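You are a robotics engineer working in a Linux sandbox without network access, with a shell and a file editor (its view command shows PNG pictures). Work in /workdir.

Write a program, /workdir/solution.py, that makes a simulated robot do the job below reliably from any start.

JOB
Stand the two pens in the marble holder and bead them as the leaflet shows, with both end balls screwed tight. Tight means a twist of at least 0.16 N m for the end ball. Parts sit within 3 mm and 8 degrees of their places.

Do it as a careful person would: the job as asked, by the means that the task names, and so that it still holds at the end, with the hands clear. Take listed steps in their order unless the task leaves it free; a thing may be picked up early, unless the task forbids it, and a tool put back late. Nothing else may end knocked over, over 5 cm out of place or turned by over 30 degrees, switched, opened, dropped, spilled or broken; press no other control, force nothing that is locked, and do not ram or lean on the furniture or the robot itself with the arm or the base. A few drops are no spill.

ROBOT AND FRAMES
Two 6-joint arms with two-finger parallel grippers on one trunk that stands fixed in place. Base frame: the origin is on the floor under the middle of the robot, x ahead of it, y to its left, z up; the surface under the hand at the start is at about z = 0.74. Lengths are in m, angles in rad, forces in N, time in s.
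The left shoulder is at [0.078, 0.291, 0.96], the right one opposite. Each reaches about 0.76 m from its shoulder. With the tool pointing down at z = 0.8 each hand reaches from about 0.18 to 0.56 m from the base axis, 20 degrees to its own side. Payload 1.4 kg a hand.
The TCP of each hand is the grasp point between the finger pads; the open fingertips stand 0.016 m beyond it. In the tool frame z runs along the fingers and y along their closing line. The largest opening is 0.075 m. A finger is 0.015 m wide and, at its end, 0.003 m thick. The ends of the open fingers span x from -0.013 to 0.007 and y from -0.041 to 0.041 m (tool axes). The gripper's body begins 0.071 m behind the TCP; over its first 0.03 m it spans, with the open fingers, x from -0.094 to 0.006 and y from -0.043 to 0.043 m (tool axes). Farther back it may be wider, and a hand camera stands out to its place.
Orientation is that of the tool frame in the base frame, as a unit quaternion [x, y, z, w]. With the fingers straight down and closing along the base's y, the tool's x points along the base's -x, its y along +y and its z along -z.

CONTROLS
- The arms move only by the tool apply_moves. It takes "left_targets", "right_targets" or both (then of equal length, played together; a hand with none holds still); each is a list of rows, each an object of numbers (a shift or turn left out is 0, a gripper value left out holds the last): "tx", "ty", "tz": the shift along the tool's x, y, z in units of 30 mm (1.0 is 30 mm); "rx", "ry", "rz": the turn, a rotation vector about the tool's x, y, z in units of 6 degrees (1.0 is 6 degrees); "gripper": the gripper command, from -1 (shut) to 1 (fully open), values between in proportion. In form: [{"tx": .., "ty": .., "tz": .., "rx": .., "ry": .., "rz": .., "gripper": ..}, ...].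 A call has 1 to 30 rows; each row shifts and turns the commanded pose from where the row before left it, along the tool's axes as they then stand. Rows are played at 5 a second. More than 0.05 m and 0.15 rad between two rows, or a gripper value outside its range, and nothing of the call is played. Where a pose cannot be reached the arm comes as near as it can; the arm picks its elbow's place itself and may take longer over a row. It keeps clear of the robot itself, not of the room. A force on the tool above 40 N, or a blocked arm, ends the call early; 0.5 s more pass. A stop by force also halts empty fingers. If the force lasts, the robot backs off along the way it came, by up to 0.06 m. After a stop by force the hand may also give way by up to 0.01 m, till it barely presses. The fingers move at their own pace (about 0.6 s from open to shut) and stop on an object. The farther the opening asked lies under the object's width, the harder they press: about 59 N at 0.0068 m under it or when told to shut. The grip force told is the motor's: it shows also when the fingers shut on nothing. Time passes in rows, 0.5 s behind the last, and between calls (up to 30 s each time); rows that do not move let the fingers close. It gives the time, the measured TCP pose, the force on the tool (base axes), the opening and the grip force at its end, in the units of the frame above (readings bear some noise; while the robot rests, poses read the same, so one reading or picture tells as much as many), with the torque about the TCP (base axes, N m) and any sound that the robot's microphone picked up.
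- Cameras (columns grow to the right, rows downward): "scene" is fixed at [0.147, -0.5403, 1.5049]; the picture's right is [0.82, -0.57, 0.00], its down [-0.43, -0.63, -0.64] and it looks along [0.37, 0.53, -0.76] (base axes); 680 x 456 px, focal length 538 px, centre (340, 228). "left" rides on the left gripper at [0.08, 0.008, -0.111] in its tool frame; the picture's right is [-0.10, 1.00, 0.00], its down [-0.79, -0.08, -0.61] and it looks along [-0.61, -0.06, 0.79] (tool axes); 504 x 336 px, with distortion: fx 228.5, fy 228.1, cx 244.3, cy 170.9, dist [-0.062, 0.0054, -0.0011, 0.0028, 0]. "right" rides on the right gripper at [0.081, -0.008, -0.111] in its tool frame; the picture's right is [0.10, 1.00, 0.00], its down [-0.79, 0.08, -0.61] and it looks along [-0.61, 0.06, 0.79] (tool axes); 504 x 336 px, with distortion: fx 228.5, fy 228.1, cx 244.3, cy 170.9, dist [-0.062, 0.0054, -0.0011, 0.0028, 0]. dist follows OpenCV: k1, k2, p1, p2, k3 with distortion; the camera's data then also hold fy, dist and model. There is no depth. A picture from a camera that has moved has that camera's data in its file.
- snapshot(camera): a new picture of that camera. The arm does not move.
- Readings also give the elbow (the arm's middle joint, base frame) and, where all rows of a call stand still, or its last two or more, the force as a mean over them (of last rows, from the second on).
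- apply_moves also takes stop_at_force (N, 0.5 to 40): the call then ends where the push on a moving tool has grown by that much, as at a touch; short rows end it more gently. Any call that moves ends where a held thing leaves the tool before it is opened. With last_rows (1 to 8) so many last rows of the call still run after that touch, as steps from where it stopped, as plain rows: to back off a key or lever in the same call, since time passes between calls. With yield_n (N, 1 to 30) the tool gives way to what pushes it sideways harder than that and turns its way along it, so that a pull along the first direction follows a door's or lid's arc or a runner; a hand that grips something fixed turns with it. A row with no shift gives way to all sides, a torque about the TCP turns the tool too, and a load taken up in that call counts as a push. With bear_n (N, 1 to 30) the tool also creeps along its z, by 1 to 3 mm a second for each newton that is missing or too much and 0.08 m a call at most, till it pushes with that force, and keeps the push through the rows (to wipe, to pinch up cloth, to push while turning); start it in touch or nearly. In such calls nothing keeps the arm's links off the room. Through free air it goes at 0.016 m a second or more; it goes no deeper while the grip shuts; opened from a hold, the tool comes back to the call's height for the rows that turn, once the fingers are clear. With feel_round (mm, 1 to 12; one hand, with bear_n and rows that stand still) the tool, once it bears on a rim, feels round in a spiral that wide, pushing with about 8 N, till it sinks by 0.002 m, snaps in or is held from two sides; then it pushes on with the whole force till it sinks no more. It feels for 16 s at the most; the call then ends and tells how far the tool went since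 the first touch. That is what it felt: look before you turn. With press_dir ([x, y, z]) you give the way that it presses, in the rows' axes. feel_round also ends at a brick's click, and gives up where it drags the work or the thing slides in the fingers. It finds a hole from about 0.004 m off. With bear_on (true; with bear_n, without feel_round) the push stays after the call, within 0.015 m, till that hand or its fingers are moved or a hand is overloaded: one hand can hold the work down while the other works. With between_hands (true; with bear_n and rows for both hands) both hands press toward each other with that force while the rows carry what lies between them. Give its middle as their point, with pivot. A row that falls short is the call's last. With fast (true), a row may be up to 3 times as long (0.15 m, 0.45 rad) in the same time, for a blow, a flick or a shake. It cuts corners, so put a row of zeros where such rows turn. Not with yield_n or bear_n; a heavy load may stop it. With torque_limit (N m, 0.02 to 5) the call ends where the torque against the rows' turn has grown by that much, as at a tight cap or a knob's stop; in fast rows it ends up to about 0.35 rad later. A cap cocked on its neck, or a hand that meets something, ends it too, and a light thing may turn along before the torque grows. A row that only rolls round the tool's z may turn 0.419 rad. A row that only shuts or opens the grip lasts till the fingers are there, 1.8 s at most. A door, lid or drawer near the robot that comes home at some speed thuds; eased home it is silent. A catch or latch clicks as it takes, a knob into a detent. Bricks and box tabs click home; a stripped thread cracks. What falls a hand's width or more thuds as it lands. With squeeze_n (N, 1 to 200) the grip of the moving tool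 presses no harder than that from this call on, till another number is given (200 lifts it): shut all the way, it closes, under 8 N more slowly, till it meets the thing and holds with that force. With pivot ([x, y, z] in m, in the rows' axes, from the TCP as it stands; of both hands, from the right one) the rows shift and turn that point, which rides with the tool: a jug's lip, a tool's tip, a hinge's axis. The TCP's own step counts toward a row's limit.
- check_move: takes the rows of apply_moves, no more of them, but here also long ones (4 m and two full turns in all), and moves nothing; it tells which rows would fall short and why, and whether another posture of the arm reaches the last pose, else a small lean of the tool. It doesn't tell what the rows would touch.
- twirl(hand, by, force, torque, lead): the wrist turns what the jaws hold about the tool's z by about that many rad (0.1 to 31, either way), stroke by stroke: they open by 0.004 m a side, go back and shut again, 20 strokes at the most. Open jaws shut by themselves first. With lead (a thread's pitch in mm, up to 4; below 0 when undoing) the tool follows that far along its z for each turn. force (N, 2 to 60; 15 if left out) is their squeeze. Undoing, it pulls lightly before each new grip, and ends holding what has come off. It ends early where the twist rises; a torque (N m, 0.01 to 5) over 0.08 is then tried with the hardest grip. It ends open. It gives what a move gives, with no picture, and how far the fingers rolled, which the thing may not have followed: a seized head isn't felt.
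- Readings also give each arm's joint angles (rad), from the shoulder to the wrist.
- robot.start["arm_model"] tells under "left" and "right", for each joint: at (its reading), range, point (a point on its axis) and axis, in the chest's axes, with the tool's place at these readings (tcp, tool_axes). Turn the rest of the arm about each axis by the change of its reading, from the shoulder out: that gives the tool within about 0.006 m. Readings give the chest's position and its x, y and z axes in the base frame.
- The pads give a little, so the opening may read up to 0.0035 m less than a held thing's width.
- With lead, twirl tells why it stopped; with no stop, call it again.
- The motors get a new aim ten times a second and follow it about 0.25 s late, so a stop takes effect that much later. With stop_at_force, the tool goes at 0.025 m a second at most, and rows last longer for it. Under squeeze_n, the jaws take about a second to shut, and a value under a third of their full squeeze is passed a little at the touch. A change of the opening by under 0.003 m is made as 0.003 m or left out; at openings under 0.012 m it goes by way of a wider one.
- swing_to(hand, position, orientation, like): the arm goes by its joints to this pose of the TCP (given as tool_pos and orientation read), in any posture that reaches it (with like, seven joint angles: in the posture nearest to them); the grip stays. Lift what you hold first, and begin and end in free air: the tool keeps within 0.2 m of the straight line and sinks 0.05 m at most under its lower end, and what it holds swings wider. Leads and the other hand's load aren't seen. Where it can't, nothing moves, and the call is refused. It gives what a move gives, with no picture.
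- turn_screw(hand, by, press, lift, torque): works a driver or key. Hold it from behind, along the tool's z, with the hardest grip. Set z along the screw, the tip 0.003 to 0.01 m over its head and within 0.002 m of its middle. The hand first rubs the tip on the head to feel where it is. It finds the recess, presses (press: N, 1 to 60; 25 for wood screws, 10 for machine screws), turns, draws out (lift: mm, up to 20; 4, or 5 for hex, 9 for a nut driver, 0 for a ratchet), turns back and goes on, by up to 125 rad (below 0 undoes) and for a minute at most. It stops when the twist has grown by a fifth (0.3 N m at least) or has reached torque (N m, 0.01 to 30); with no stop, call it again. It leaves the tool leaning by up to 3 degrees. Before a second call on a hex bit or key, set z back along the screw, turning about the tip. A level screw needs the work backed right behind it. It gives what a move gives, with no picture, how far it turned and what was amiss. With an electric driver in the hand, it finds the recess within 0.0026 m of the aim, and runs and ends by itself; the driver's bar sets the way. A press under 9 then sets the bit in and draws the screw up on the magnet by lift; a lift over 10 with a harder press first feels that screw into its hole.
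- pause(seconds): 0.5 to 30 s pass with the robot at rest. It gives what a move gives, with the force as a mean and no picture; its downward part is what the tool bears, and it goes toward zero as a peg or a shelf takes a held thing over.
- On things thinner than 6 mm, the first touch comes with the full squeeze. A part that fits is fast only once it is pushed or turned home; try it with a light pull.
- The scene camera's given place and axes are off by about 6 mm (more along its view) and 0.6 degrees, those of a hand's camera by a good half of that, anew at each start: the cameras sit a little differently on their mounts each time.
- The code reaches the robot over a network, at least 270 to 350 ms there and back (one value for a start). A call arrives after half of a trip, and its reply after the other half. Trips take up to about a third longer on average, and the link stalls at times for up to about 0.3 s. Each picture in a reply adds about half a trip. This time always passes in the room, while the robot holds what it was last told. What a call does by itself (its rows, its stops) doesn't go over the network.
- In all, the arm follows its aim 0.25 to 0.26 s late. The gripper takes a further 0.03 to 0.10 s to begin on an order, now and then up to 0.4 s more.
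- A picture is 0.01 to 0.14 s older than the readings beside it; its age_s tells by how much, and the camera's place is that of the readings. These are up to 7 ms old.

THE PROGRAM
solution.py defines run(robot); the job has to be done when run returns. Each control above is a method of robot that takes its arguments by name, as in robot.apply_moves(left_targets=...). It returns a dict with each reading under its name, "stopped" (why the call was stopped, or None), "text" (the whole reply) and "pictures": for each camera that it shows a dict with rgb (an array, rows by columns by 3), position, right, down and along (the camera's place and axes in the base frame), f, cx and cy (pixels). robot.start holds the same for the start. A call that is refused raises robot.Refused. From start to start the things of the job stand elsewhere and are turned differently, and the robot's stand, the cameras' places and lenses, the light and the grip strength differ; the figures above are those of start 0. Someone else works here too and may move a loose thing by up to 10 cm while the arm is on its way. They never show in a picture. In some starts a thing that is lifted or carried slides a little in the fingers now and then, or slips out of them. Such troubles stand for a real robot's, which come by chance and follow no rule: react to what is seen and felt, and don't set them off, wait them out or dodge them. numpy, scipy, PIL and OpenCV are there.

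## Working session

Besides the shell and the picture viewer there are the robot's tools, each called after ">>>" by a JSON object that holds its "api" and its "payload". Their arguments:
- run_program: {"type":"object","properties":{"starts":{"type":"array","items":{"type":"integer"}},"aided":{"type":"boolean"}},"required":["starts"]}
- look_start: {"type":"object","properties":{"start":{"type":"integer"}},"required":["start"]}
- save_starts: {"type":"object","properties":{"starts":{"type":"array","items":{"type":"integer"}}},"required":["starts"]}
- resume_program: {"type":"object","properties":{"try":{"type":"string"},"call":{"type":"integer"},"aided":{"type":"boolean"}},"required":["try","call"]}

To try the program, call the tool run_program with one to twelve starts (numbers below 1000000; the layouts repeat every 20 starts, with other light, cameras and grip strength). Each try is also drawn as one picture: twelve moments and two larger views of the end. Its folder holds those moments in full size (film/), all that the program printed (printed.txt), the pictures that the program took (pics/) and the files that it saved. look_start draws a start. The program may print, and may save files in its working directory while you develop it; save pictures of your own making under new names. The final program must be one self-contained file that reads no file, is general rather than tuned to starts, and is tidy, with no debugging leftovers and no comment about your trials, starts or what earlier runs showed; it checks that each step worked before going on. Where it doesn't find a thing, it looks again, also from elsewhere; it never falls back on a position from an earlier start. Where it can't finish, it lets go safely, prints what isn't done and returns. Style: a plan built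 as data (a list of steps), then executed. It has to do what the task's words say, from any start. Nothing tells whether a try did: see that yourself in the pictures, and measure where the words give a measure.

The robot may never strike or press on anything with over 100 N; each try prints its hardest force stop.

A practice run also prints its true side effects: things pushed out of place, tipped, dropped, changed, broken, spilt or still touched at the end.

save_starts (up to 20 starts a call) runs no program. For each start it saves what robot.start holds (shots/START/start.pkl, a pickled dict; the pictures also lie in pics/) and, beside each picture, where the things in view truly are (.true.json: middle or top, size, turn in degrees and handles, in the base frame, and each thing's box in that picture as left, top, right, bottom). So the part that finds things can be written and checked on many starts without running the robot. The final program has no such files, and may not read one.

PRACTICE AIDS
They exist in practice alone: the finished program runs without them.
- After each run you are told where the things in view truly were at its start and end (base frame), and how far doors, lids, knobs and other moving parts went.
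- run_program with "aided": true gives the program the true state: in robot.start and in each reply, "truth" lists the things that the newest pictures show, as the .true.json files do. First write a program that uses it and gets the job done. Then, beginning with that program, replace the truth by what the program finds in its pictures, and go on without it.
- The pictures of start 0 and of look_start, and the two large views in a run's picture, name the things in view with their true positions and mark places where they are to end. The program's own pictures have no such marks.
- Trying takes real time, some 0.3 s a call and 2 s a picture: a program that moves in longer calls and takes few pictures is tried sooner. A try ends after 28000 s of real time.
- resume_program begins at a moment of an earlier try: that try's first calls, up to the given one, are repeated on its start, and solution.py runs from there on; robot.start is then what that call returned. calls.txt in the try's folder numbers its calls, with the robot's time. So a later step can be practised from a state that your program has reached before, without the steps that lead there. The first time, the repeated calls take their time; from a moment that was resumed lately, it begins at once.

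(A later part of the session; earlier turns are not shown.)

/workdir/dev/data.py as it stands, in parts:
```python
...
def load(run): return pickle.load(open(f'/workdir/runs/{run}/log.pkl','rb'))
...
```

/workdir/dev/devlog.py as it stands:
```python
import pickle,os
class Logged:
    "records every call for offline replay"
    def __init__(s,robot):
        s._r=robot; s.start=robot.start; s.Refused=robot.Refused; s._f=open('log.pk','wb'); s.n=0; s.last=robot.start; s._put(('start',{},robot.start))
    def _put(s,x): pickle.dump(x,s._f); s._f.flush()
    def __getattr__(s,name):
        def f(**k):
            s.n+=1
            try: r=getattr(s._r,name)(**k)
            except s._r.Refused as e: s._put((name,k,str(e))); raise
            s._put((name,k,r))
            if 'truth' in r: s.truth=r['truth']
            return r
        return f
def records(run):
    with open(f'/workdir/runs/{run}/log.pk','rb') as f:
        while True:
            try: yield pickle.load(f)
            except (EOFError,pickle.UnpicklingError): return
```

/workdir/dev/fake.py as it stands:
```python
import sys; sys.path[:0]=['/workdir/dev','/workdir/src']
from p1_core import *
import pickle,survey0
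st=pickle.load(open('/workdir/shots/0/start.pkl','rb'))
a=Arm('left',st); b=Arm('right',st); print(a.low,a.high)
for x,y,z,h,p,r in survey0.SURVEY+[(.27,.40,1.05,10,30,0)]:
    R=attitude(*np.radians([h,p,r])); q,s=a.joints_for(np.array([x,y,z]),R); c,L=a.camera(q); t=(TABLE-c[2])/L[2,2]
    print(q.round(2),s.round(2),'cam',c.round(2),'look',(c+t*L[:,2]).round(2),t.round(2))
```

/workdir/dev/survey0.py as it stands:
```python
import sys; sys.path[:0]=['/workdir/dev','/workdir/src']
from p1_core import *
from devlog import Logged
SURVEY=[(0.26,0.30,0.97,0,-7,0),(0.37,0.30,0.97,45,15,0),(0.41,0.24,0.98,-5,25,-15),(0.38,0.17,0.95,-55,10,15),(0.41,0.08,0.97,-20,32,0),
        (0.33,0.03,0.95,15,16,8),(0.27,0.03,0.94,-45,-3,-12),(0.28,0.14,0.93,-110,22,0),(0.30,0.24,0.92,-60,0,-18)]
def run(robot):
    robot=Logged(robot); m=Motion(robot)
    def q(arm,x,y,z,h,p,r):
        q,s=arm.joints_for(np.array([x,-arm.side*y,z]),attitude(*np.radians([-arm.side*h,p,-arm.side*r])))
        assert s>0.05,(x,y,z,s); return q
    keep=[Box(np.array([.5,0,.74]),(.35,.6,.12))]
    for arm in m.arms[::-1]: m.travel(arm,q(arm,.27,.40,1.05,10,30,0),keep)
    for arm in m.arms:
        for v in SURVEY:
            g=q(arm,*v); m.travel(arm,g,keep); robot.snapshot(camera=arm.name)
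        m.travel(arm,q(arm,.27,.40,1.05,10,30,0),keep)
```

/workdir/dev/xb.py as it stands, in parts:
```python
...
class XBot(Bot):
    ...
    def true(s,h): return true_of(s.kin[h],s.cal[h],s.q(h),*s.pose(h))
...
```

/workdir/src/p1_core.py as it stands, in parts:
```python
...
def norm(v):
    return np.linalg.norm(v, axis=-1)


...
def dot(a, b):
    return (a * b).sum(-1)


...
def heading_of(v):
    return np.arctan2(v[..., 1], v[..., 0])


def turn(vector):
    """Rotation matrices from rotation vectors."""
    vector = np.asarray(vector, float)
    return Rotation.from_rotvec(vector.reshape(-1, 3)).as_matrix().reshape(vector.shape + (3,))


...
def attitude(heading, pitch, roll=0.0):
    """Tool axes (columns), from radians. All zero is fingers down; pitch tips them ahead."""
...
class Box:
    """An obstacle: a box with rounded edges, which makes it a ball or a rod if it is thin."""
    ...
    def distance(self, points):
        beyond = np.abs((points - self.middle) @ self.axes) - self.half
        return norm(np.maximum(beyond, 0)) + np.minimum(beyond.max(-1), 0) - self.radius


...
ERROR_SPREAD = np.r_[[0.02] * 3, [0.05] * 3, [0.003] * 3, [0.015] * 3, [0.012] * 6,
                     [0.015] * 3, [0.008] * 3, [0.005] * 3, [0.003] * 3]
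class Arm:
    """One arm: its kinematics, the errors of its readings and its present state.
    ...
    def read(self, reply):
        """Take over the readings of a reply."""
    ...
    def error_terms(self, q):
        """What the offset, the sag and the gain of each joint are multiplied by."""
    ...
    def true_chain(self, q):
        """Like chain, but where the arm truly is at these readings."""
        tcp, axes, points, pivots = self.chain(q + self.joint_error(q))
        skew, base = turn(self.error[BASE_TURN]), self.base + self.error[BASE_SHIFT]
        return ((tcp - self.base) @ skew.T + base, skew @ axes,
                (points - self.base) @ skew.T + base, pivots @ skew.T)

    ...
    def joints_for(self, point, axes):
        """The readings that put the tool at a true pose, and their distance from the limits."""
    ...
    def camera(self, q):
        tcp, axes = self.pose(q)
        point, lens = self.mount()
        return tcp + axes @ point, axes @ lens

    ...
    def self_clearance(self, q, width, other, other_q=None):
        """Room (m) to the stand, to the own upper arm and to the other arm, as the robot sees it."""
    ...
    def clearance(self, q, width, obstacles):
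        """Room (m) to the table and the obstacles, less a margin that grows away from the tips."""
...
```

View /workdir/tmp/a.png

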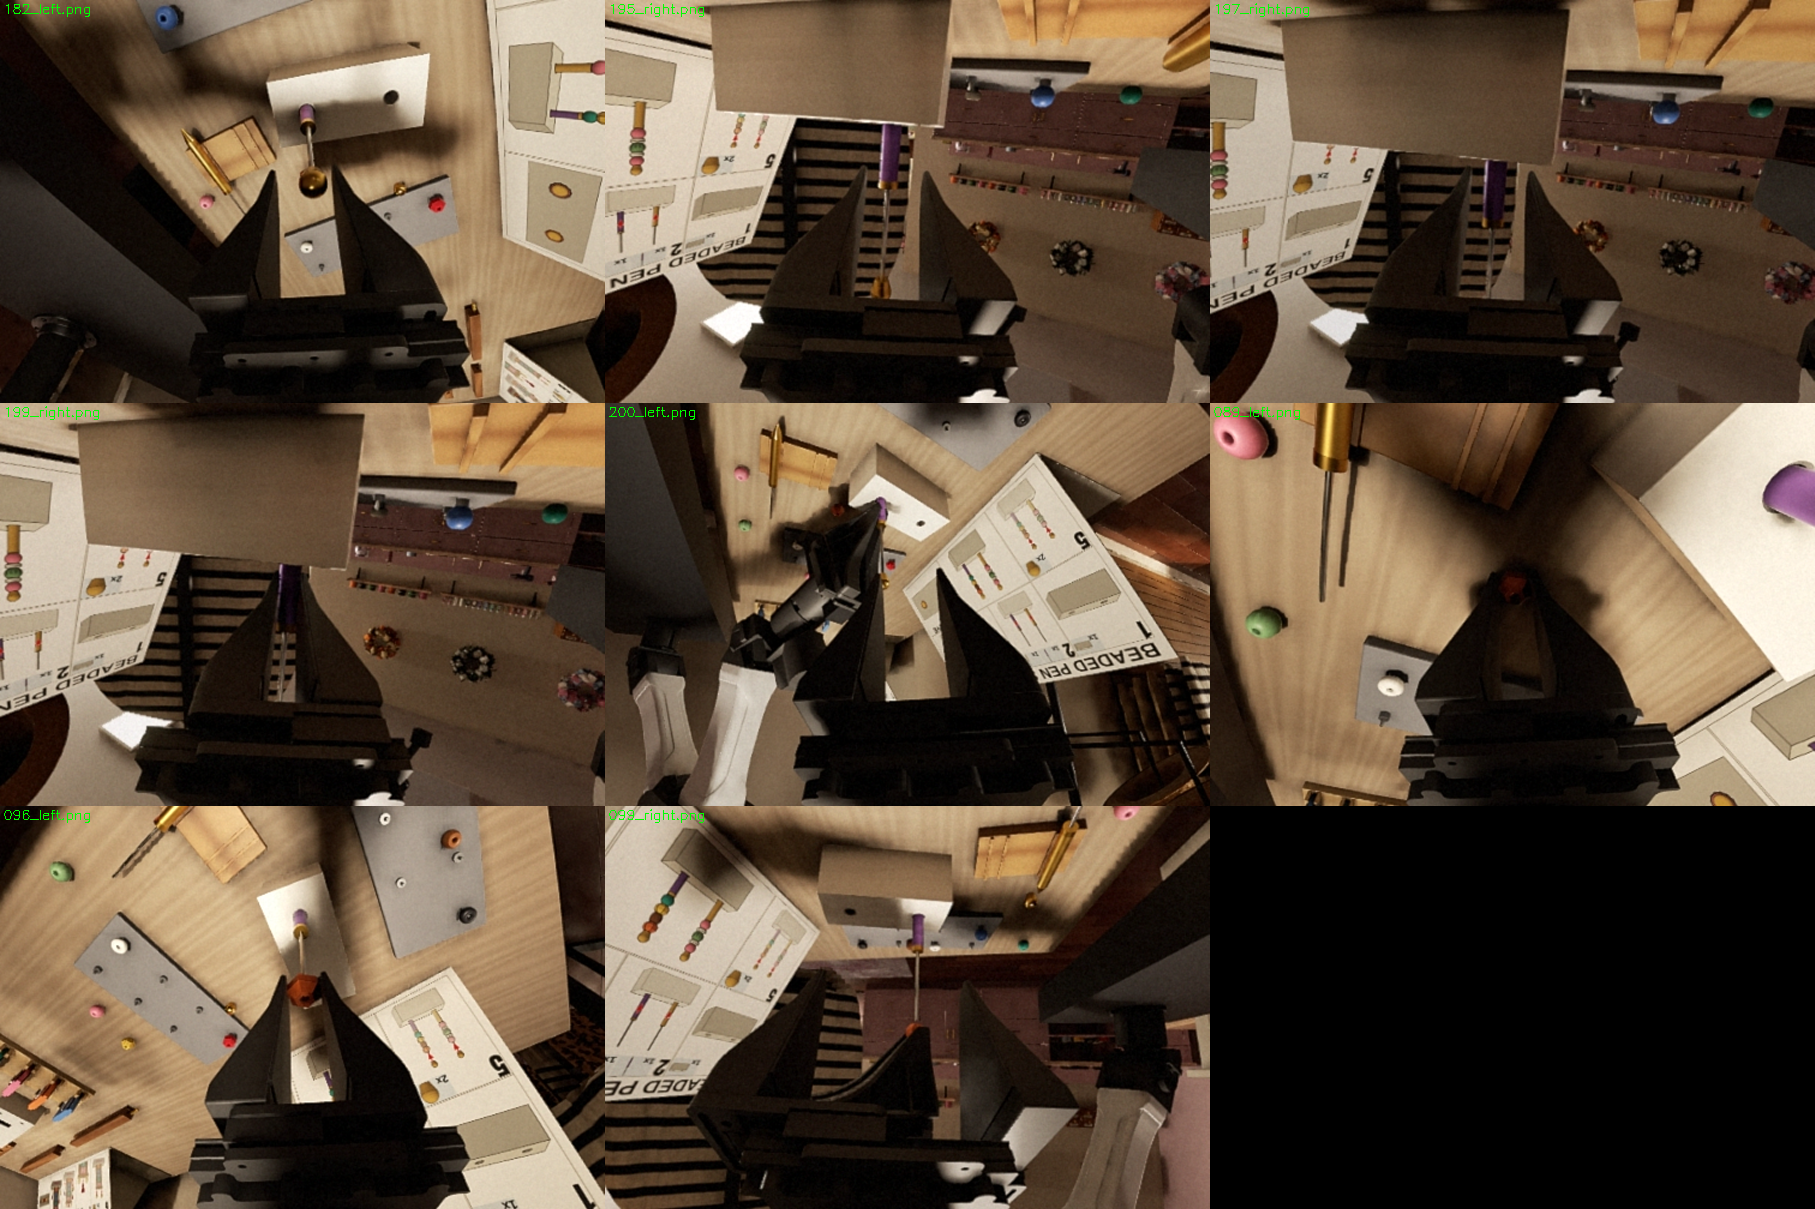

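```bash
cd /workdir; cat > dev/choose.py <<'E'
import sys; sys.path[:0]=['/workdir/dev','/workdir/src']
from p1_core import *
import pickle,json,glob
st=pickle.load(open('/workdir/shots/0/start.pkl','rb'))
A=[Arm('left',st),Arm('right',st)]
LAY=[]
for s in range(20):
    T={}
    for f in glob.glob(f'/workdir/shots/{s}/**/*.true.json',recursive=True):
        d=json.load(open(f))
        for t in (d if isinstance(d,list) else d.get('things',d)): T[tuple(t['centre'])]=t
    H=[t for t in T.values() if 'marble' in t['name']][0]
    LAY.append((np.array([t['centre'] for t in T.values() if t['name'].endswith(('bead','ball')) and t['centre'][1]>-.42]),Box(np.array(H['centre']),np.array(H['size'])/2,turn([0,0,np.radians(H['yaw'])]))))
X=np.vstack([l[0] for l in LAY]); lay=np.concatenate([[i]*len(l[0]) for i,l in enumerate(LAY)]); print(len(X))
mask=np.zeros((336,504),np.uint8)
for poly in([(183,125),(70,240),(130,336),(195,336),(195,150)],[(308,125),(430,235),(380,336),(295,336),(295,150)],[(130,240),(400,240),(380,336),(130,336)]): cv2.fillPoly(mask,[np.array(poly)],1)
def moves(a,q,P):
    tcp,ax,jt,pv=a.true_chain(q); c,L=a.camera(q); N=len(P); I=np.broadcast_to(np.eye(3),(N,3,3)); tool=np.broadcast_to(ax.T,(N,3,3))
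    return np.concatenate([(np.cross(pv,P[:,None]-jt)[:,None]*a.error_terms(q)[None,:,:,None]).reshape(N,18,3),np.cross(I,(P-a.base)[:,None]),I,np.cross(tool,(P-c)[:,None]),tool],1)
rng=np.random.default_rng(0); C=[]
keep=[Box(np.array([.5,0,.74]),(.35,.6,.12)),Box(np.array([.72,0,.9]),(.2,.5,.12))]
for k,a in enumerate(A):
    b=A[1-k]; b.q=b.joints_for(np.array([.27,-b.side*.4,1.05]),attitude(*np.radians([-b.side*10,30,0])))[0]
    n=9000; P=np.c_[rng.uniform(.2,.44,n),-a.side*rng.uniform(-.1,.36,n),rng.uniform(.9,1.03,n)].round(2); E=np.c_[-a.side*rng.uniform(-125,70,n),rng.uniform(-15,35,n),rng.uniform(-25,25,n)]; E=(E/5).round()*5
    q,s=a.joints_for(P,attitude(*np.radians(E).T)); ok=(s>.18); P,E,q=P[ok],E[ok],q[ok]
    ok=(a.clearance(q,.075,keep)>.02)&(a.self_clearance(q,.075,b)>.04); print(ok.sum())
    for p,e,qq in list(zip(P[ok],E[ok],q[ok]))[:900]:
        c,L=a.camera(qq); d=(X-c)@L; r2=(d[:,0]**2+d[:,1]**2)/d[:,2]**2; uv=d[:,:2]/d[:,2:]*228*(1-.062*r2+.0054*r2**2)[:,None]+[244,171]
        v=(d[:,2]>0)&(uv>14).all(1)&(uv<[490,322]).all(1); v[v]&=mask[uv[v,1].astype(int),uv[v,0].astype(int)]==0
        D=norm(X-c); u=(c-X)/D[:,None]; v&=(D<.55)&(u[:,2]>.5)
        for i,(_,h) in enumerate(LAY):
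            m=lay==i; v[m]&=(h.distance(X[m][:,None]+u[m][:,None]*np.linspace(.01,.11,8)[:,None])>.008).all(1)
        if v.sum()<60: continue
        M=moves(a,qq,X[v]); M=(M-dot(M,u[v][:,None])[...,None]*u[v][:,None])/D[v,None,None]*228/.5*ERROR_SPREAD[:,None]
        C.append((k,p,e,v*np.minimum(1,.33/D)**2,np.einsum('nia,nja->ij',M,M)/20*.7))
W=[]
for a in A:
    n=400; P=np.c_[rng.uniform(.25,.55,n),-a.side*rng.uniform(-.1,.3,n),rng.choice([.76,.92],n)]; R=attitude(heading_of(P-a.base)+rng.normal(0,.5,n),rng.uniform(0,.8,n)); q,s=a.joints_for(P,R)
    M=np.array([moves(a,qq,p[None])[0] for qq,p in zip(q[s>.05],P[s>.05])])*ERROR_SPREAD[:,None]; W.append(np.einsum('nia,nja->ij',M,M)/len(M))
def cost(S):
    cov=sum(C[i][3] for i in S); sd=[np.sqrt(np.trace(W[k]@np.linalg.inv(np.eye(30)+sum(C[i][4] for i in S if C[i][0]==k)))) for k in(0,1)]
    return 8*np.mean(1/(cov+.3)**1.5)+sum(sd)*1e3,cov,sd
S=[]; N=8
for it in range(3*2*N):
    k=it%2
    if len(S)==2*N: S.pop(0)
    S.append(min((i for i in range(len(C)) if C[i][0]==k),key=lambda i:cost(S+[i])[0]))
c,cov,sd=cost(S); print(np.sort(cov)[:12].round(1),np.median(cov),sd,X[np.argsort(cov)[:5]])
for k in(0,1): print(sorted([(*C[i][1].tolist(),*C[i][2].astype(int).tolist()) for i in S if C[i][0]==k]))
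E
time python3 dev/choose.py
```

```text
235
4102
4225
[1.  1.2 1.2 1.3 1.7 1.7 1.8 1.8 1.9 2.1 2.2 2.2] 5.560235642548932 [np.float64(0.001812164215215775), np.float64(0.001907582600365428)] [[ 0.637 -0.304  0.758]
 [ 0.582 -0.076  0.749]
 [ 0.521  0.038  0.748]
 [ 0.669  0.264  0.749]
 [ 0.176  0.082  0.748]]
[(0.2, 0.09, 0.91, -5, 20, -10), (0.22, 0.09, 1.01, 0, 20, -20), (0.32, 0.1, 0.91, 5, -10, -20), (0.32, 0.28, 0.92, -110, -15, 20), (0.39, 0.2, 0.9, 50, 15, -5), (0.4, -0.09, 0.93, 10, 30, 0), (0.4, 0.24, 0.95, -115, 10, 0), (0.41, -0.06, 0.94, -120, 25, 25)]
[(0.23, -0.11, 0.98, 10, 25, 10), (0.28, -0.23, 0.91, 40, -10, -20), (0.34, -0.11, 0.91, 20, -10, 0), (0.35, 0.0, 0.91, -60, -5, 20), (0.35, 0.07, 0.92, 95, 10, 0), (0.36, -0.23, 0.91, -5, 25, 10), (0.38, 0.03, 0.93, 5, 25, 0), (0.42, -0.15, 0.95, 95, 15, 0)]
real	0m11.118s
user	0m10.270s
sys	0m0.780s
```

```bash
cd /workdir; python3 - <<'E'
s=open('dev/choose.py').read()
s=s.replace("(.2,.5,.12))]","(.22,.5,.12))]").replace("rng=np.random.default_rng(0); C=[]","C=[]; CC=[{},{}]")
s=s.replace("    n=9000; P=","    rng=np.random.default_rng(1); n=9000; P=").replace("rng.uniform(.9,1.03,n)","rng.uniform(.92,1.03,n)").replace("rng.uniform(-25,25,n)]","-a.side*rng.uniform(-25,25,n)]").replace("[:900]","[:2000]")
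s=s.replace("        if v.sum()<60: continue\n        C.append","        C.append").replace("if v.sum()<60","if v.sum()<30")
s=s.replace("C.append((k,p,e,","CC[k][(p[0],-a.side*p[1],p[2],int(-a.side*e[0]),int(e[1]),int(-a.side*e[2]))]=((k,p,e,")
s=s[:s.index("def cost")]+'''
K=[k for k in CC[0] if k in CC[1]]; print(len(K))
def cost(S):
    cov=sum(CC[k][i][3] for i in S for k in(0,1)); sd=[np.sqrt(np.trace(W[k]@np.linalg.inv(np.eye(30)+sum(CC[k][i][4] for i in S)))) for k in(0,1)]
    return 10*np.mean(1/(cov+.3)**1.5)+sum(sd)*1e3,cov,sd
S=[]; N=9
for it in range(4*N):
    if len(S)==N: S.pop(0)
    S.append(min(K,key=lambda i:cost(S+[i])[0]))
c,cov,sd=cost(S); print(np.sort(cov)[:12].round(1),np.median(cov),sd,X[np.argsort(cov)[:5]])
Q=np.array([A[0].joints_for(np.array(s[:3]),attitude(*np.radians(s[3:])))[0] for s in S]); park=A[0].joints_for(np.array([.27,.4,1.05]),attitude(*np.radians([10,30,0])))[0]
Q=np.vstack([Q,park]); D=np.abs(Q[:,None]-Q).max(-1)
o=min(itertools.permutations(range(N)),key=lambda o:D[(N,)+o,o+(N,)].sum())
print([tuple(round(float(x),2) if j<3 else x for j,x in enumerate(S[i])) for i in o])
'''
open('dev/choose.py','w').write(s)
E
time python3 dev/choose.py
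```

```text
235
3891
3891
1927
[0.7 0.9 1.6 1.6 1.8 1.9 1.9 2.  2.  2.1 2.2 2.2] 5.92561984584643 [np.float64(0.0018136348381334834), np.float64(0.0017704400224831313)] [[ 0.637 -0.304  0.758]
 [ 0.669  0.264  0.749]
 [ 0.582 -0.076  0.749]
 [ 0.624  0.127  0.748]
 [ 0.592 -0.113  0.75 ]]
[(0.39, 0.32, 0.94, -70, 20, -5), (0.42, 0.08, 0.93, -105, 0, 15), (0.38, -0.04, 0.93, -45, 10, 0), (0.38, -0.02, 0.95, 0, 25, -5), (0.21, -0.07, 0.92, 10, 5, 5), (0.23, 0.13, 0.98, 10, 25, -5), (0.35, 0.12, 0.92, 55, -10, -20), (0.28, 0.07, 0.92, 5, 35, -20), (0.3, 0.28, 0.92, -45, -10, 25)]
real	0m22.418s
user	0m21.917s
sys	0m0.638s
```

```bash
cd /workdir; python3 - <<'E'
s=open('dev/survey0.py').read()
i=s.index('SURVEY=');j=s.index('def run')
s=s[:i]+"SURVEY=[(0.39,0.29,0.95,5,22,0),(0.39, 0.32, 0.94, -70, 20, -5), (0.42, 0.08, 0.93, -105, 0, 15), (0.38, -0.04, 0.93, -45, 10, 0), (0.38, -0.02, 0.95, 0, 25, -5), (0.21, -0.07, 0.92, 10, 5, 5), (0.23, 0.13, 0.98, 10, 25, -5), (0.35, 0.12, 0.92, 55, -10, -20), (0.28, 0.07, 0.92, 5, 35, -20), (0.3, 0.28, 0.92, -45, -10, 25)]\n"+s[j:]
open('dev/survey0.py','w').write(s)
E
python3 dev/fake.py | cut -c1-45
```

```text
[-2.58309 -1.53589  0.03491 -1.53589  0.03491
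[0.04 0.04 1.9  0.81 1.62 0.12] 0.72 cam [0.2
[-0.12  0.27  1.66  1.21  1.21 -1.32] 0.32 ca
[ 0.69  0.43  1.53  0.94  1.68 -1.16] 0.59 ca
[0.81 0.86 0.79 1.32 1.58 0.03] 0.21 cam [0.3
[0.81 0.48 1.36 0.94 1.83 0.78] 0.6 cam [ 0.2
[1.12 0.62 1.24 1.34 1.68 1.3 ] 0.19 cam [ 0.
[ 0.86 -0.32  2.1   1.06  1.9   1.01] 0.47 ca
[0.3  0.09 2.07 0.7  1.3  1.27] 0.79 cam [0.2
[ 0.86 -0.24  2.39  0.36  1.88  0.95] 0.66 ca
[ 0.45  0.06  2.1   1.    2.04 -0.29] 0.53 ca
[-0.51 -0.41  1.9   1.15  1.41 -0.29] 0.39 ca
```

>>> {"api": "run_program", "payload": {"starts": [40,41,42,43,44,45,46,47,48,49], "aided": true}}

```text
start 40: the program ran to its end; ended at 76 s after 44 calls; force stops 0; side effects: none; picture: runs/029_start40/film.png
truly, at the start (base frame, m): marble pen holder middle [0.501, -0.004, 0.768], turned 142.0 degrees; beadable pen middle [0.332, -0.058, 0.758], turned -176.0 degrees; round bead middle [0.315, -0.286, 0.748], turned -178.0 degrees; disc bead middle [0.437, 0.17, 0.759], turned -95.0 degrees; melon bead middle [0.517, -0.283, 0.748], turned -86.0 degrees; disc bead middle [0.365, -0.192, 0.759], turned -90.0 degrees; round bead middle [0.452, 0.245, 0.748], turned 104.0 degrees; beadable pen middle [0.385, -0.055, 0.758], turned 4.0 degrees; round bead middle [0.337, 0.236, 0.748], turned -97.0 degrees; hexagon bead middle [0.4, -0.298, 0.748], turned -143.0 degrees; barrel bead middle [0.465, 0.107, 0.758], turned 9.0 degrees; hexagon bead middle [0.278, -0.036, 0.748], turned -119.0 degrees; end ball middle [0.301, 0.231, 0.749], turned 146.0 degrees; end ball middle [0.464, -0.127, 0.749], turned -136.0 degrees; spare bead middle [0.373, 0.119, 0.763], turned -95.0 degrees; bead board middle [0.465, 0.14, 0.751], turned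 -95.0 degrees
truly, at the end (base frame, m): marble pen holder middle [0.501, -0.004, 0.768], turned 142.0 degrees; beadable pen middle [0.332, -0.058, 0.758], turned -176.0 degrees; round bead middle [0.315, -0.286, 0.748], turned -178.0 degrees; disc bead middle [0.437, 0.17, 0.759], turned -95.0 degrees; melon bead middle [0.517, -0.283, 0.748], turned -86.0 degrees; disc bead middle [0.365, -0.192, 0.759], turned -90.0 degrees; round bead middle [0.452, 0.245, 0.748], turned 104.0 degrees; beadable pen middle [0.385, -0.055, 0.758], turned 4.0 degrees; round bead middle [0.337, 0.236, 0.748], turned -97.0 degrees; hexagon bead middle [0.4, -0.298, 0.748], turned -143.0 degrees; barrel bead middle [0.465, 0.107, 0.758], turned 9.0 degrees; hexagon bead middle [0.278, -0.036, 0.748], turned -119.0 degrees; end ball middle [0.301, 0.231, 0.749], turned 146.0 degrees; end ball middle [0.464, -0.127, 0.749], turned -136.0 degrees; letter tile middle [0.332, -0.54, 0.769], turned -90.0 degrees; letter tile middle [0.378, -0.54, 0.769], turned -90.0 degrees

start 41: the program ran to its end; ended at 75 s after 44 calls; force stops 0; side effects: none; picture: runs/029_start41/film.png
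truly, at the start (base frame, m): marble pen holder middle [0.445, 0.016, 0.768], turned 82.0 degrees; beadable pen middle [0.277, 0.068, 0.758], turned 179.0 degrees; round bead middle [0.521, 0.038, 0.748], turned -33.0 degrees; disc bead middle [0.346, 0.259, 0.759], turned -92.0 degrees; melon bead middle [0.229, -0.011, 0.748], turned -112.0 degrees; disc bead middle [0.315, -0.092, 0.759], turned -90.0 degrees; round bead middle [0.233, 0.23, 0.748], turned 178.0 degrees; beadable pen middle [0.331, 0.066, 0.758], turned -1.0 degrees; round bead middle [0.4, 0.167, 0.748], turned 136.0 degrees; hexagon bead middle [0.275, -0.05, 0.748], turned 103.0 degrees; barrel bead middle [0.389, 0.261, 0.758], turned 26.0 degrees; hexagon bead middle [0.497, -0.192, 0.748], turned -109.0 degrees; end ball middle [0.265, 0.329, 0.749], turned 145.0 degrees; end ball middle [0.379, -0.059, 0.747], turned 176.0 degrees; letter tile middle [0.328, -0.44, 0.769], turned -90.0 degrees; letter tile middle [0.282, -0.44, 0.769], turned -90.0 degrees
truly, at the end (base frame, m): marble pen holder middle [0.445, 0.016, 0.768], turned 82.0 degrees; beadable pen middle [0.277, 0.068, 0.758], turned 179.0 degrees; round bead middle [0.521, 0.038, 0.748], turned -33.0 degrees; disc bead middle [0.346, 0.259, 0.759], turned -92.0 degrees; melon bead middle [0.229, -0.011, 0.748], turned -112.0 degrees; disc bead middle [0.315, -0.092, 0.759], turned -90.0 degrees; round bead middle [0.233, 0.23, 0.748], turned 178.0 degrees; beadable pen middle [0.331, 0.066, 0.758], turned -1.0 degrees; round bead middle [0.4, 0.167, 0.748], turned 136.0 degrees; hexagon bead middle [0.275, -0.05, 0.748], turned 103.0 degrees; barrel bead middle [0.389, 0.261, 0.758], turned 26.0 degrees; hexagon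 bead middle [0.497, -0.192, 0.748], turned -109.0 degrees; end ball middle [0.265, 0.329, 0.749], turned 145.0 degrees; end ball middle [0.379, -0.059, 0.747], turned 176.0 degrees; letter tile middle [0.282, -0.44, 0.769], turned -90.0 degrees; letter tile middle [0.328, -0.44, 0.769], turned -90.0 degrees

start 42: the program ran to its end; ended at 77 s after 44 calls; force stops 0; side effects: none; picture: runs/029_start42/film.png
truly, at the start (base frame, m): marble pen holder middle [0.446, -0.009, 0.768], turned -56.0 degrees; beadable pen middle [0.213, 0.014, 0.758], turned 173.0 degrees; round bead middle [0.394, -0.191, 0.758], turned 79.0 degrees; disc bead middle [0.299, 0.244, 0.759], turned -89.0 degrees; melon bead middle [0.328, -0.277, 0.748], turned 38.0 degrees; disc bead middle [0.198, -0.154, 0.759], turned -87.0 degrees; round bead middle [0.481, 0.111, 0.748], turned 39.0 degrees; beadable pen middle [0.267, 0.007, 0.758], turned -6.0 degrees; round bead middle [0.203, 0.238, 0.748], turned -104.0 degrees; hexagon bead middle [0.419, -0.273, 0.748], turned 58.0 degrees; barrel bead middle [0.336, 0.119, 0.748], turned -174.0 degrees; hexagon bead middle [0.257, -0.173, 0.758], turned -91.0 degrees; end ball middle [0.416, 0.181, 0.759], turned 121.0 degrees; end ball middle [0.332, -0.084, 0.749], turned 70.0 degrees; spare bead middle [0.378, -0.144, 0.763], turned -87.0 degrees; pen rest middle [0.243, 0.039, 0.747], turned -97.0 degrees
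truly, at the end (base frame, m): marble pen holder middle [0.446, -0.009, 0.768], turned -56.0 degrees; beadable pen middle [0.213, 0.014, 0.758], turned 173.0 degrees; round bead middle [0.394, -0.191, 0.758], turned 79.0 degrees; disc bead middle [0.299, 0.244, 0.759], turned -89.0 degrees; melon bead middle [0.328, -0.277, 0.748], turned 38.0 degrees; disc bead middle [0.198, -0.154, 0.759], turned -87.0 degrees; round bead middle [0.481, 0.111, 0.748], turned 39.0 degrees; beadable pen middle [0.267, 0.007, 0.758], turned -6.0 degrees; round bead middle [0.203, 0.238, 0.748], turned -104.0 degrees; hexagon bead middle [0.419, -0.273, 0.748], turned 58.0 degrees; barrel bead middle [0.336, 0.119, 0.748], turned -174.0 degrees; hexagon bead middle [0.257, -0.173, 0.758], turned -91.0 degrees; end ball middle [0.416, 0.181, 0.759], turned 121.0 degrees; end ball middle [0.332, -0.084, 0.749], turned 70.0 degrees; letter tile middle [0.278, -0.49, 0.769], turned -90.0 degrees; letter tile middle [0.324, -0.49, 0.769], turned -90.0 degrees

start 43: the program ran to its end; ended at 77 s after 44 calls; force stops 0; side effects: none; picture: runs/029_start43/film.png
truly, at the start (base frame, m): marble pen holder middle [0.544, -0.061, 0.768], turned -172.0 degrees; beadable pen middle [0.34, -0.069, 0.758], turned 179.0 degrees; round bead middle [0.283, -0.168, 0.748], turned -23.0 degrees; disc bead middle [0.425, 0.118, 0.759], turned -90.0 degrees; melon bead middle [0.383, -0.312, 0.758], turned -152.0 degrees; disc bead middle [0.404, -0.278, 0.759], turned -93.0 degrees; round bead middle [0.519, 0.157, 0.748], turned -106.0 degrees; beadable pen middle [0.394, -0.071, 0.758], turned -1.0 degrees; round bead middle [0.306, 0.154, 0.748], turned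 36.0 degrees; hexagon bead middle [0.498, -0.203, 0.748], turned -78.0 degrees; barrel bead middle [0.576, 0.011, 0.748], turned 109.0 degrees; hexagon bead middle [0.401, -0.203, 0.748], turned -103.0 degrees; end ball middle [0.305, 0.076, 0.749], turned 93.0 degrees; end ball middle [0.304, -0.11, 0.749], turned 137.0 degrees; spare bead middle [0.365, 0.062, 0.763], turned -90.0 degrees; pen rest middle [0.368, -0.041, 0.747], turned -92.0 degrees
truly, at the end (base frame, m): marble pen holder middle [0.544, -0.061, 0.768], turned -172.0 degrees; beadable pen middle [0.34, -0.069, 0.758], turned 179.0 degrees; round bead middle [0.283, -0.168, 0.748], turned -23.0 degrees; disc bead middle [0.425, 0.118, 0.759], turned -90.0 degrees; melon bead middle [0.383, -0.312, 0.758], turned -152.0 degrees; disc bead middle [0.404, -0.278, 0.759], turned -93.0 degrees; round bead middle [0.519, 0.157, 0.748], turned -106.0 degrees; beadable pen middle [0.394, -0.071, 0.758], turned -1.0 degrees; round bead middle [0.306, 0.154, 0.748], turned 36.0 degrees; hexagon bead middle [0.498, -0.203, 0.748], turned -78.0 degrees; barrel bead middle [0.576, 0.011, 0.748], turned 109.0 degrees; hexagon bead middle [0.401, -0.203, 0.748], turned -103.0 degrees; end ball middle [0.304, -0.11, 0.749], turned 137.0 degrees; letter tile middle [0.332, -0.59, 0.769], turned -90.0 degrees; letter tile middle [0.378, -0.59, 0.769], turned -90.0 degrees; letter tile middle [0.424, -0.59, 0.769], turned -90.0 degrees

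start 44: the program ran to its end; ended at 79 s after 44 calls; force stops 0; side effects: none; picture: runs/029_start44/film.png
truly, at the start (base frame, m): marble pen holder middle [0.512, -0.012, 0.768], turned 0.0 degrees; beadable pen middle [0.293, 0.068, 0.758], turned 177.0 degrees; round bead middle [0.353, -0.198, 0.748], turned -20.0 degrees; disc bead middle [0.432, 0.288, 0.759], turned -102.0 degrees; melon bead middle [0.379, -0.05, 0.748], turned 95.0 degrees; disc bead middle [0.315, -0.092, 0.759], turned -90.0 degrees; round bead middle [0.519, 0.131, 0.748], turned -138.0 degrees; beadable pen middle [0.346, 0.064, 0.758], turned -3.0 degrees; round bead middle [0.428, 0.091, 0.748], turned 48.0 degrees; hexagon bead middle [0.416, -0.239, 0.748], turned -102.0 degrees; barrel bead middle [0.235, 0.304, 0.748], turned 162.0 degrees; hexagon bead middle [0.539, 0.07, 0.748], turned 65.0 degrees; end ball middle [0.383, 0.275, 0.759], turned 157.0 degrees; end ball middle [0.533, -0.132, 0.749], turned -117.0 degrees; spare bead middle [0.362, 0.246, 0.763], turned -102.0 degrees; bead board middle [0.455, 0.255, 0.751], turned -102.0 degrees
truly, at the end (base frame, m): marble pen holder middle [0.512, -0.012, 0.768], turned 0.0 degrees; beadable pen middle [0.293, 0.068, 0.758], turned 177.0 degrees; disc bead middle [0.432, 0.288, 0.759], turned -102.0 degrees; melon bead middle [0.379, -0.05, 0.748], turned 95.0 degrees; disc bead middle [0.315, -0.092, 0.759], turned -90.0 degrees; round bead middle [0.519, 0.131, 0.748], turned -138.0 degrees; beadable pen middle [0.346, 0.064, 0.758], turned -3.0 degrees; round bead middle [0.428, 0.091, 0.748], turned 48.0 degrees; hexagon bead middle [0.416, -0.239, 0.748], turned -102.0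 degrees; barrel bead middle [0.235, 0.304, 0.748], turned 162.0 degrees; hexagon bead middle [0.539, 0.07, 0.748], turned 65.0 degrees; end ball middle [0.383, 0.275, 0.759], turned 157.0 degrees; end ball middle [0.533, -0.132, 0.749], turned -117.0 degrees; letter tile middle [0.328, -0.44, 0.769], turned -90.0 degrees; letter tile middle [0.374, -0.44, 0.769], turned -90.0 degrees; letter tile middle [0.42, -0.44, 0.769], turned -90.0 degrees

start 45: the program ran to its end; ended at 74 s after 44 calls; force stops 0; side effects: none; picture: runs/029_start45/film.png
truly, at the start (base frame, m): marble pen holder middle [0.501, -0.267, 0.768], turned -37.0 degrees; beadable pen middle [0.375, 0.088, 0.758], turned -180.0 degrees; round bead middle [0.616, -0.143, 0.748], turned 125.0 degrees; disc bead middle [0.51, 0.272, 0.759], turned -85.0 degrees; melon bead middle [0.284, -0.12, 0.748], turned 59.0 degrees; disc bead middle [0.367, -0.092, 0.759], turned -91.0 degrees; round bead middle [0.47, 0.252, 0.758], turned 41.0 degrees; beadable pen middle [0.429, 0.088, 0.758], turned 0.0 degrees; round bead middle [0.596, 0.155, 0.748], turned 102.0 degrees; hexagon bead middle [0.444, -0.038, 0.748], turned -112.0 degrees; barrel bead middle [0.564, 0.298, 0.758], turned -65.0 degrees; hexagon bead middle [0.272, -0.136, 0.749], turned 69.0 degrees; end ball middle [0.669, 0.264, 0.749], turned -33.0 degrees; end ball middle [0.298, -0.077, 0.749], turned 105.0 degrees; letter tile middle [0.332, -0.44, 0.769], turned -90.0 degrees; letter tile middle [0.378, -0.44, 0.769], turned -90.0 degrees
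truly, at the end (base frame, m): marble pen holder middle [0.501, -0.267, 0.768], turned -37.0 degrees; beadable pen middle [0.375, 0.088, 0.758], turned -180.0 degrees; round bead middle [0.616, -0.143, 0.748], turned 125.0 degrees; disc bead middle [0.51, 0.272, 0.759], turned -85.0 degrees; melon bead middle [0.284, -0.12, 0.748], turned 59.0 degrees; disc bead middle [0.367, -0.092, 0.759], turned -91.0 degrees; round bead middle [0.47, 0.252, 0.758], turned 41.0 degrees; beadable pen middle [0.429, 0.088, 0.758], turned 0.0 degrees; round bead middle [0.596, 0.155, 0.748], turned 102.0 degrees; hexagon bead middle [0.444, -0.038, 0.748], turned -112.0 degrees; barrel bead middle [0.564, 0.298, 0.758], turned -65.0 degrees; hexagon bead middle [0.272, -0.136, 0.749], turned 69.0 degrees; end ball middle [0.669, 0.264, 0.749], turned -33.0 degrees; end ball middle [0.298, -0.077, 0.749], turned 105.0 degrees; letter tile middle [0.332, -0.44, 0.769], turned -90.0 degrees; letter tile middle [0.378, -0.44, 0.769], turned -90.0 degrees

start 46: the program ran to its end; ended at 78 s after 44 calls; force stops 0; side effects: none; picture: runs/029_start46/film.png
truly, at the start (base frame, m): marble pen holder middle [0.576, -0.003, 0.768], turned -84.0 degrees; beadable pen middle [0.37, 0.016, 0.758], turned -170.0 degrees; round bead middle [0.483, 0.054, 0.748], turned 75.0 degrees; disc bead middle [0.555, 0.242, 0.759], turned -98.0 degrees; melon bead middle [0.496, -0.006, 0.748], turned 43.0 degrees; disc bead middle [0.361, -0.146, 0.759], turned -80.0 degrees; round bead middle [0.59, 0.272, 0.748], turned -161.0 degrees; beadable pen middle [0.423, 0.024, 0.758], turned 10.0 degrees; round bead middle [0.578, 0.188, 0.758], turned -24.0 degrees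; hexagon bead middle [0.376, -0.286, 0.748], turned 65.0 degrees; barrel bead middle [0.412, 0.296, 0.748], turned -167.0 degrees; hexagon bead middle [0.509, -0.084, 0.748], turned -18.0 degrees; end ball middle [0.347, 0.249, 0.749], turned 57.0 degrees; end ball middle [0.439, -0.139, 0.759], turned -160.0 degrees; letter tile middle [0.382, -0.49, 0.769], turned -90.0 degrees; letter tile middle [0.428, -0.49, 0.769], turned -90.0 degrees
truly, at the end (base frame, m): marble pen holder middle [0.576, -0.003, 0.768], turned -84.0 degrees; beadable pen middle [0.37, 0.016, 0.758], turned -170.0 degrees; round bead middle [0.483, 0.054, 0.748], turned 75.0 degrees; disc bead middle [0.555, 0.242, 0.759], turned -98.0 degrees; melon bead middle [0.496, -0.006, 0.748], turned 43.0 degrees; disc bead middle [0.361, -0.146, 0.759], turned -80.0 degrees; round bead middle [0.59, 0.272, 0.748], turned -161.0 degrees; beadable pen middle [0.423, 0.024, 0.758], turned 10.0 degrees; round bead middle [0.578, 0.188, 0.758], turned -24.0 degrees; hexagon bead middle [0.376, -0.286, 0.748], turned 65.0 degrees; barrel bead middle [0.412, 0.296, 0.748], turned -167.0 degrees; hexagon bead middle [0.509, -0.084, 0.748], turned -18.0 degrees; end ball middle [0.347, 0.249, 0.749], turned 57.0 degrees; end ball middle [0.439, -0.139, 0.759], turned -160.0 degrees; letter tile middle [0.382, -0.49, 0.769], turned -90.0 degrees; letter tile middle [0.428, -0.49, 0.769], turned -90.0 degrees

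start 47: the program ran to its end; ended at 78 s after 44 calls; force stops 0; side effects: none; picture: runs/029_start47/film.png
truly, at the start (base frame, m): marble pen holder middle [0.54, -0.057, 0.768], turned 178.0 degrees; beadable pen middle [0.343, 0.009, 0.758], turned -179.0 degrees; round bead middle [0.438, -0.238, 0.748], turned 175.0 degrees; disc bead middle [0.425, 0.219, 0.759], turned -87.0 degrees; melon bead middle [0.443, -0.014, 0.748], turned 42.0 degrees; disc bead middle [0.375, -0.131, 0.759], turned -93.0 degrees; round bead middle [0.512, 0.277, 0.748], turned 92.0 degrees; beadable pen middle [0.397, 0.009, 0.758], turned 1.0 degrees; round bead middle [0.412, 0.278, 0.748], turned 172.0 degrees; hexagon bead middle [0.306, -0.035, 0.748], turned 136.0 degrees; barrel bead middle [0.559, 0.064, 0.748], turned -127.0 degrees; hexagon bead middle [0.399, -0.284, 0.748], turned 70.0 degrees; end ball middle [0.556, 0.107, 0.749], turned -130.0 degrees; end ball middle [0.565, 0.006, 0.749], turned -115.0 degrees; spare bead middle [0.368, 0.159, 0.763], turned -87.0 degrees; bead board middle [0.456, 0.192, 0.751], turned -87.0 degrees
truly, at the end (base frame, m): marble pen holder middle [0.54, -0.057, 0.768], turned 178.0 degrees; beadable pen middle [0.343, 0.009, 0.758], turned -179.0 degrees; round bead middle [0.438, -0.238, 0.748], turned 175.0 degrees; disc bead middle [0.425, 0.219, 0.759], turned -87.0 degrees; melon bead middle [0.443, -0.014, 0.748], turned 42.0 degrees; disc bead middle [0.375, -0.131, 0.759], turned -93.0 degrees; round bead middle [0.512, 0.277, 0.748], turned 92.0 degrees; beadable pen middle [0.397, 0.009, 0.758], turned 1.0 degrees; round bead middle [0.412, 0.278, 0.748], turned 172.0 degrees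; hexagon bead middle [0.306, -0.035, 0.748], turned 136.0 degrees; barrel bead middle [0.559, 0.064, 0.748], turned -127.0 degrees; hexagon bead middle [0.399, -0.284, 0.748], turned 70.0 degrees; end ball middle [0.556, 0.107, 0.749], turned -130.0 degrees; letter tile middle [0.332, -0.49, 0.769], turned -90.0 degrees; letter tile middle [0.378, -0.49, 0.769], turned -90.0 degrees; letter tile middle [0.424, -0.49, 0.769], turned -90.0 degrees

start 48: the program ran to its end; ended at 75 s after 44 calls; force stops 0; side effects: none; picture: runs/029_start48/film.png
truly, at the start (base frame, m): marble pen holder middle [0.577, 0.052, 0.768], turned 150.0 degrees; beadable pen middle [0.386, 0.084, 0.758], turned 158.0 degrees; round bead middle [0.525, -0.059, 0.748], turned 78.0 degrees; disc bead middle [0.484, 0.277, 0.759], turned -89.0 degrees; melon bead middle [0.323, -0.082, 0.748], turned 176.0 degrees; disc bead middle [0.43, -0.096, 0.759], turned -88.0 degrees; round bead middle [0.551, 0.173, 0.748], turned 178.0 degrees; beadable pen middle [0.435, 0.063, 0.758], turned -22.0 degrees; round bead middle [0.334, 0.272, 0.748], turned -165.0 degrees; hexagon bead middle [0.397, -0.217, 0.748], turned 101.0 degrees; barrel bead middle [0.42, 0.311, 0.748], turned -144.0 degrees; hexagon bead middle [0.579, -0.215, 0.748], turned -117.0 degrees; end ball middle [0.535, 0.334, 0.749], turned -70.0 degrees; end ball middle [0.595, -0.057, 0.749], turned 41.0 degrees; letter tile middle [0.382, -0.44, 0.769], turned -90.0 degrees; spare bead middle [0.425, 0.221, 0.763], turned -89.0 degrees
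truly, at the end (base frame, m): marble pen holder middle [0.577, 0.052, 0.768], turned 150.0 degrees; beadable pen middle [0.386, 0.084, 0.758], turned 158.0 degrees; round bead middle [0.525, -0.059, 0.748], turned 78.0 degrees; disc bead middle [0.484, 0.277, 0.759], turned -89.0 degrees; melon bead middle [0.323, -0.082, 0.748], turned 176.0 degrees; disc bead middle [0.43, -0.096, 0.759], turned -88.0 degrees; round bead middle [0.551, 0.173, 0.748], turned 178.0 degrees; beadable pen middle [0.435, 0.063, 0.758], turned -22.0 degrees; round bead middle [0.334, 0.272, 0.748], turned -165.0 degrees; hexagon bead middle [0.397, -0.217, 0.748], turned 101.0 degrees; barrel bead middle [0.42, 0.311, 0.748], turned -144.0 degrees; hexagon bead middle [0.579, -0.215, 0.748], turned -117.0 degrees; end ball middle [0.535, 0.334, 0.749], turned -70.0 degrees; end ball middle [0.595, -0.057, 0.749], turned 41.0 degrees; letter tile middle [0.382, -0.44, 0.769], turned -90.0 degrees; letter tile middle [0.428, -0.44, 0.769], turned -90.0 degrees

start 49: the program ran to its end; ended at 79 s after 44 calls; force stops 0; side effects: none; picture: runs/029_start49/film.png
truly, at the start (base frame, m): marble pen holder middle [0.381, 0.04, 0.768], turned -77.0 degrees; beadable pen middle [0.238, -0.005, 0.758], turned -175.0 degrees; round bead middle [0.331, -0.297, 0.748], turned -131.0 degrees; disc bead middle [0.325, 0.218, 0.759], turned -90.0 degrees; melon bead middle [0.194, -0.133, 0.748], turned -151.0 degrees; disc bead middle [0.264, -0.163, 0.759], turned -90.0 degrees; round bead middle [0.36, 0.27, 0.748], turned -108.0 degrees; beadable pen middle [0.291, -0.001, 0.758], turned 5.0 degrees; round bead middle [0.438, 0.184, 0.758], turned -54.0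 degrees; hexagon bead middle [0.195, -0.047, 0.748], turned -151.0 degrees; barrel bead middle [0.221, 0.138, 0.748], turned -94.0 degrees; hexagon bead middle [0.402, -0.096, 0.748], turned 161.0 degrees; end ball middle [0.424, 0.259, 0.749], turned -52.0 degrees; end ball middle [0.462, 0.058, 0.749], turned 151.0 degrees; letter tile middle [0.324, -0.49, 0.769], turned -90.0 degrees; letter tile middle [0.278, -0.49, 0.769], turned -90.0 degrees
truly, at the end (base frame, m): marble pen holder middle [0.381, 0.04, 0.768], turned -77.0 degrees; beadable pen middle [0.238, -0.005, 0.758], turned -175.0 degrees; round bead middle [0.331, -0.297, 0.748], turned -131.0 degrees; disc bead middle [0.325, 0.218, 0.759], turned -90.0 degrees; melon bead middle [0.194, -0.133, 0.748], turned -151.0 degrees; disc bead middle [0.264, -0.163, 0.759], turned -90.0 degrees; round bead middle [0.36, 0.27, 0.748], turned -108.0 degrees; beadable pen middle [0.291, -0.001, 0.758], turned 5.0 degrees; round bead middle [0.438, 0.184, 0.758], turned -54.0 degrees; hexagon bead middle [0.195, -0.047, 0.748], turned -151.0 degrees; barrel bead middle [0.221, 0.138, 0.748], turned -94.0 degrees; hexagon bead middle [0.402, -0.096, 0.748], turned 161.0 degrees; end ball middle [0.424, 0.259, 0.749], turned -52.0 degrees; end ball middle [0.462, 0.058, 0.749], turned 151.0 degrees; letter tile middle [0.324, -0.49, 0.769], turned -90.0 degrees; letter tile middle [0.37, -0.49, 0.769], turned -90.0 degrees
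```

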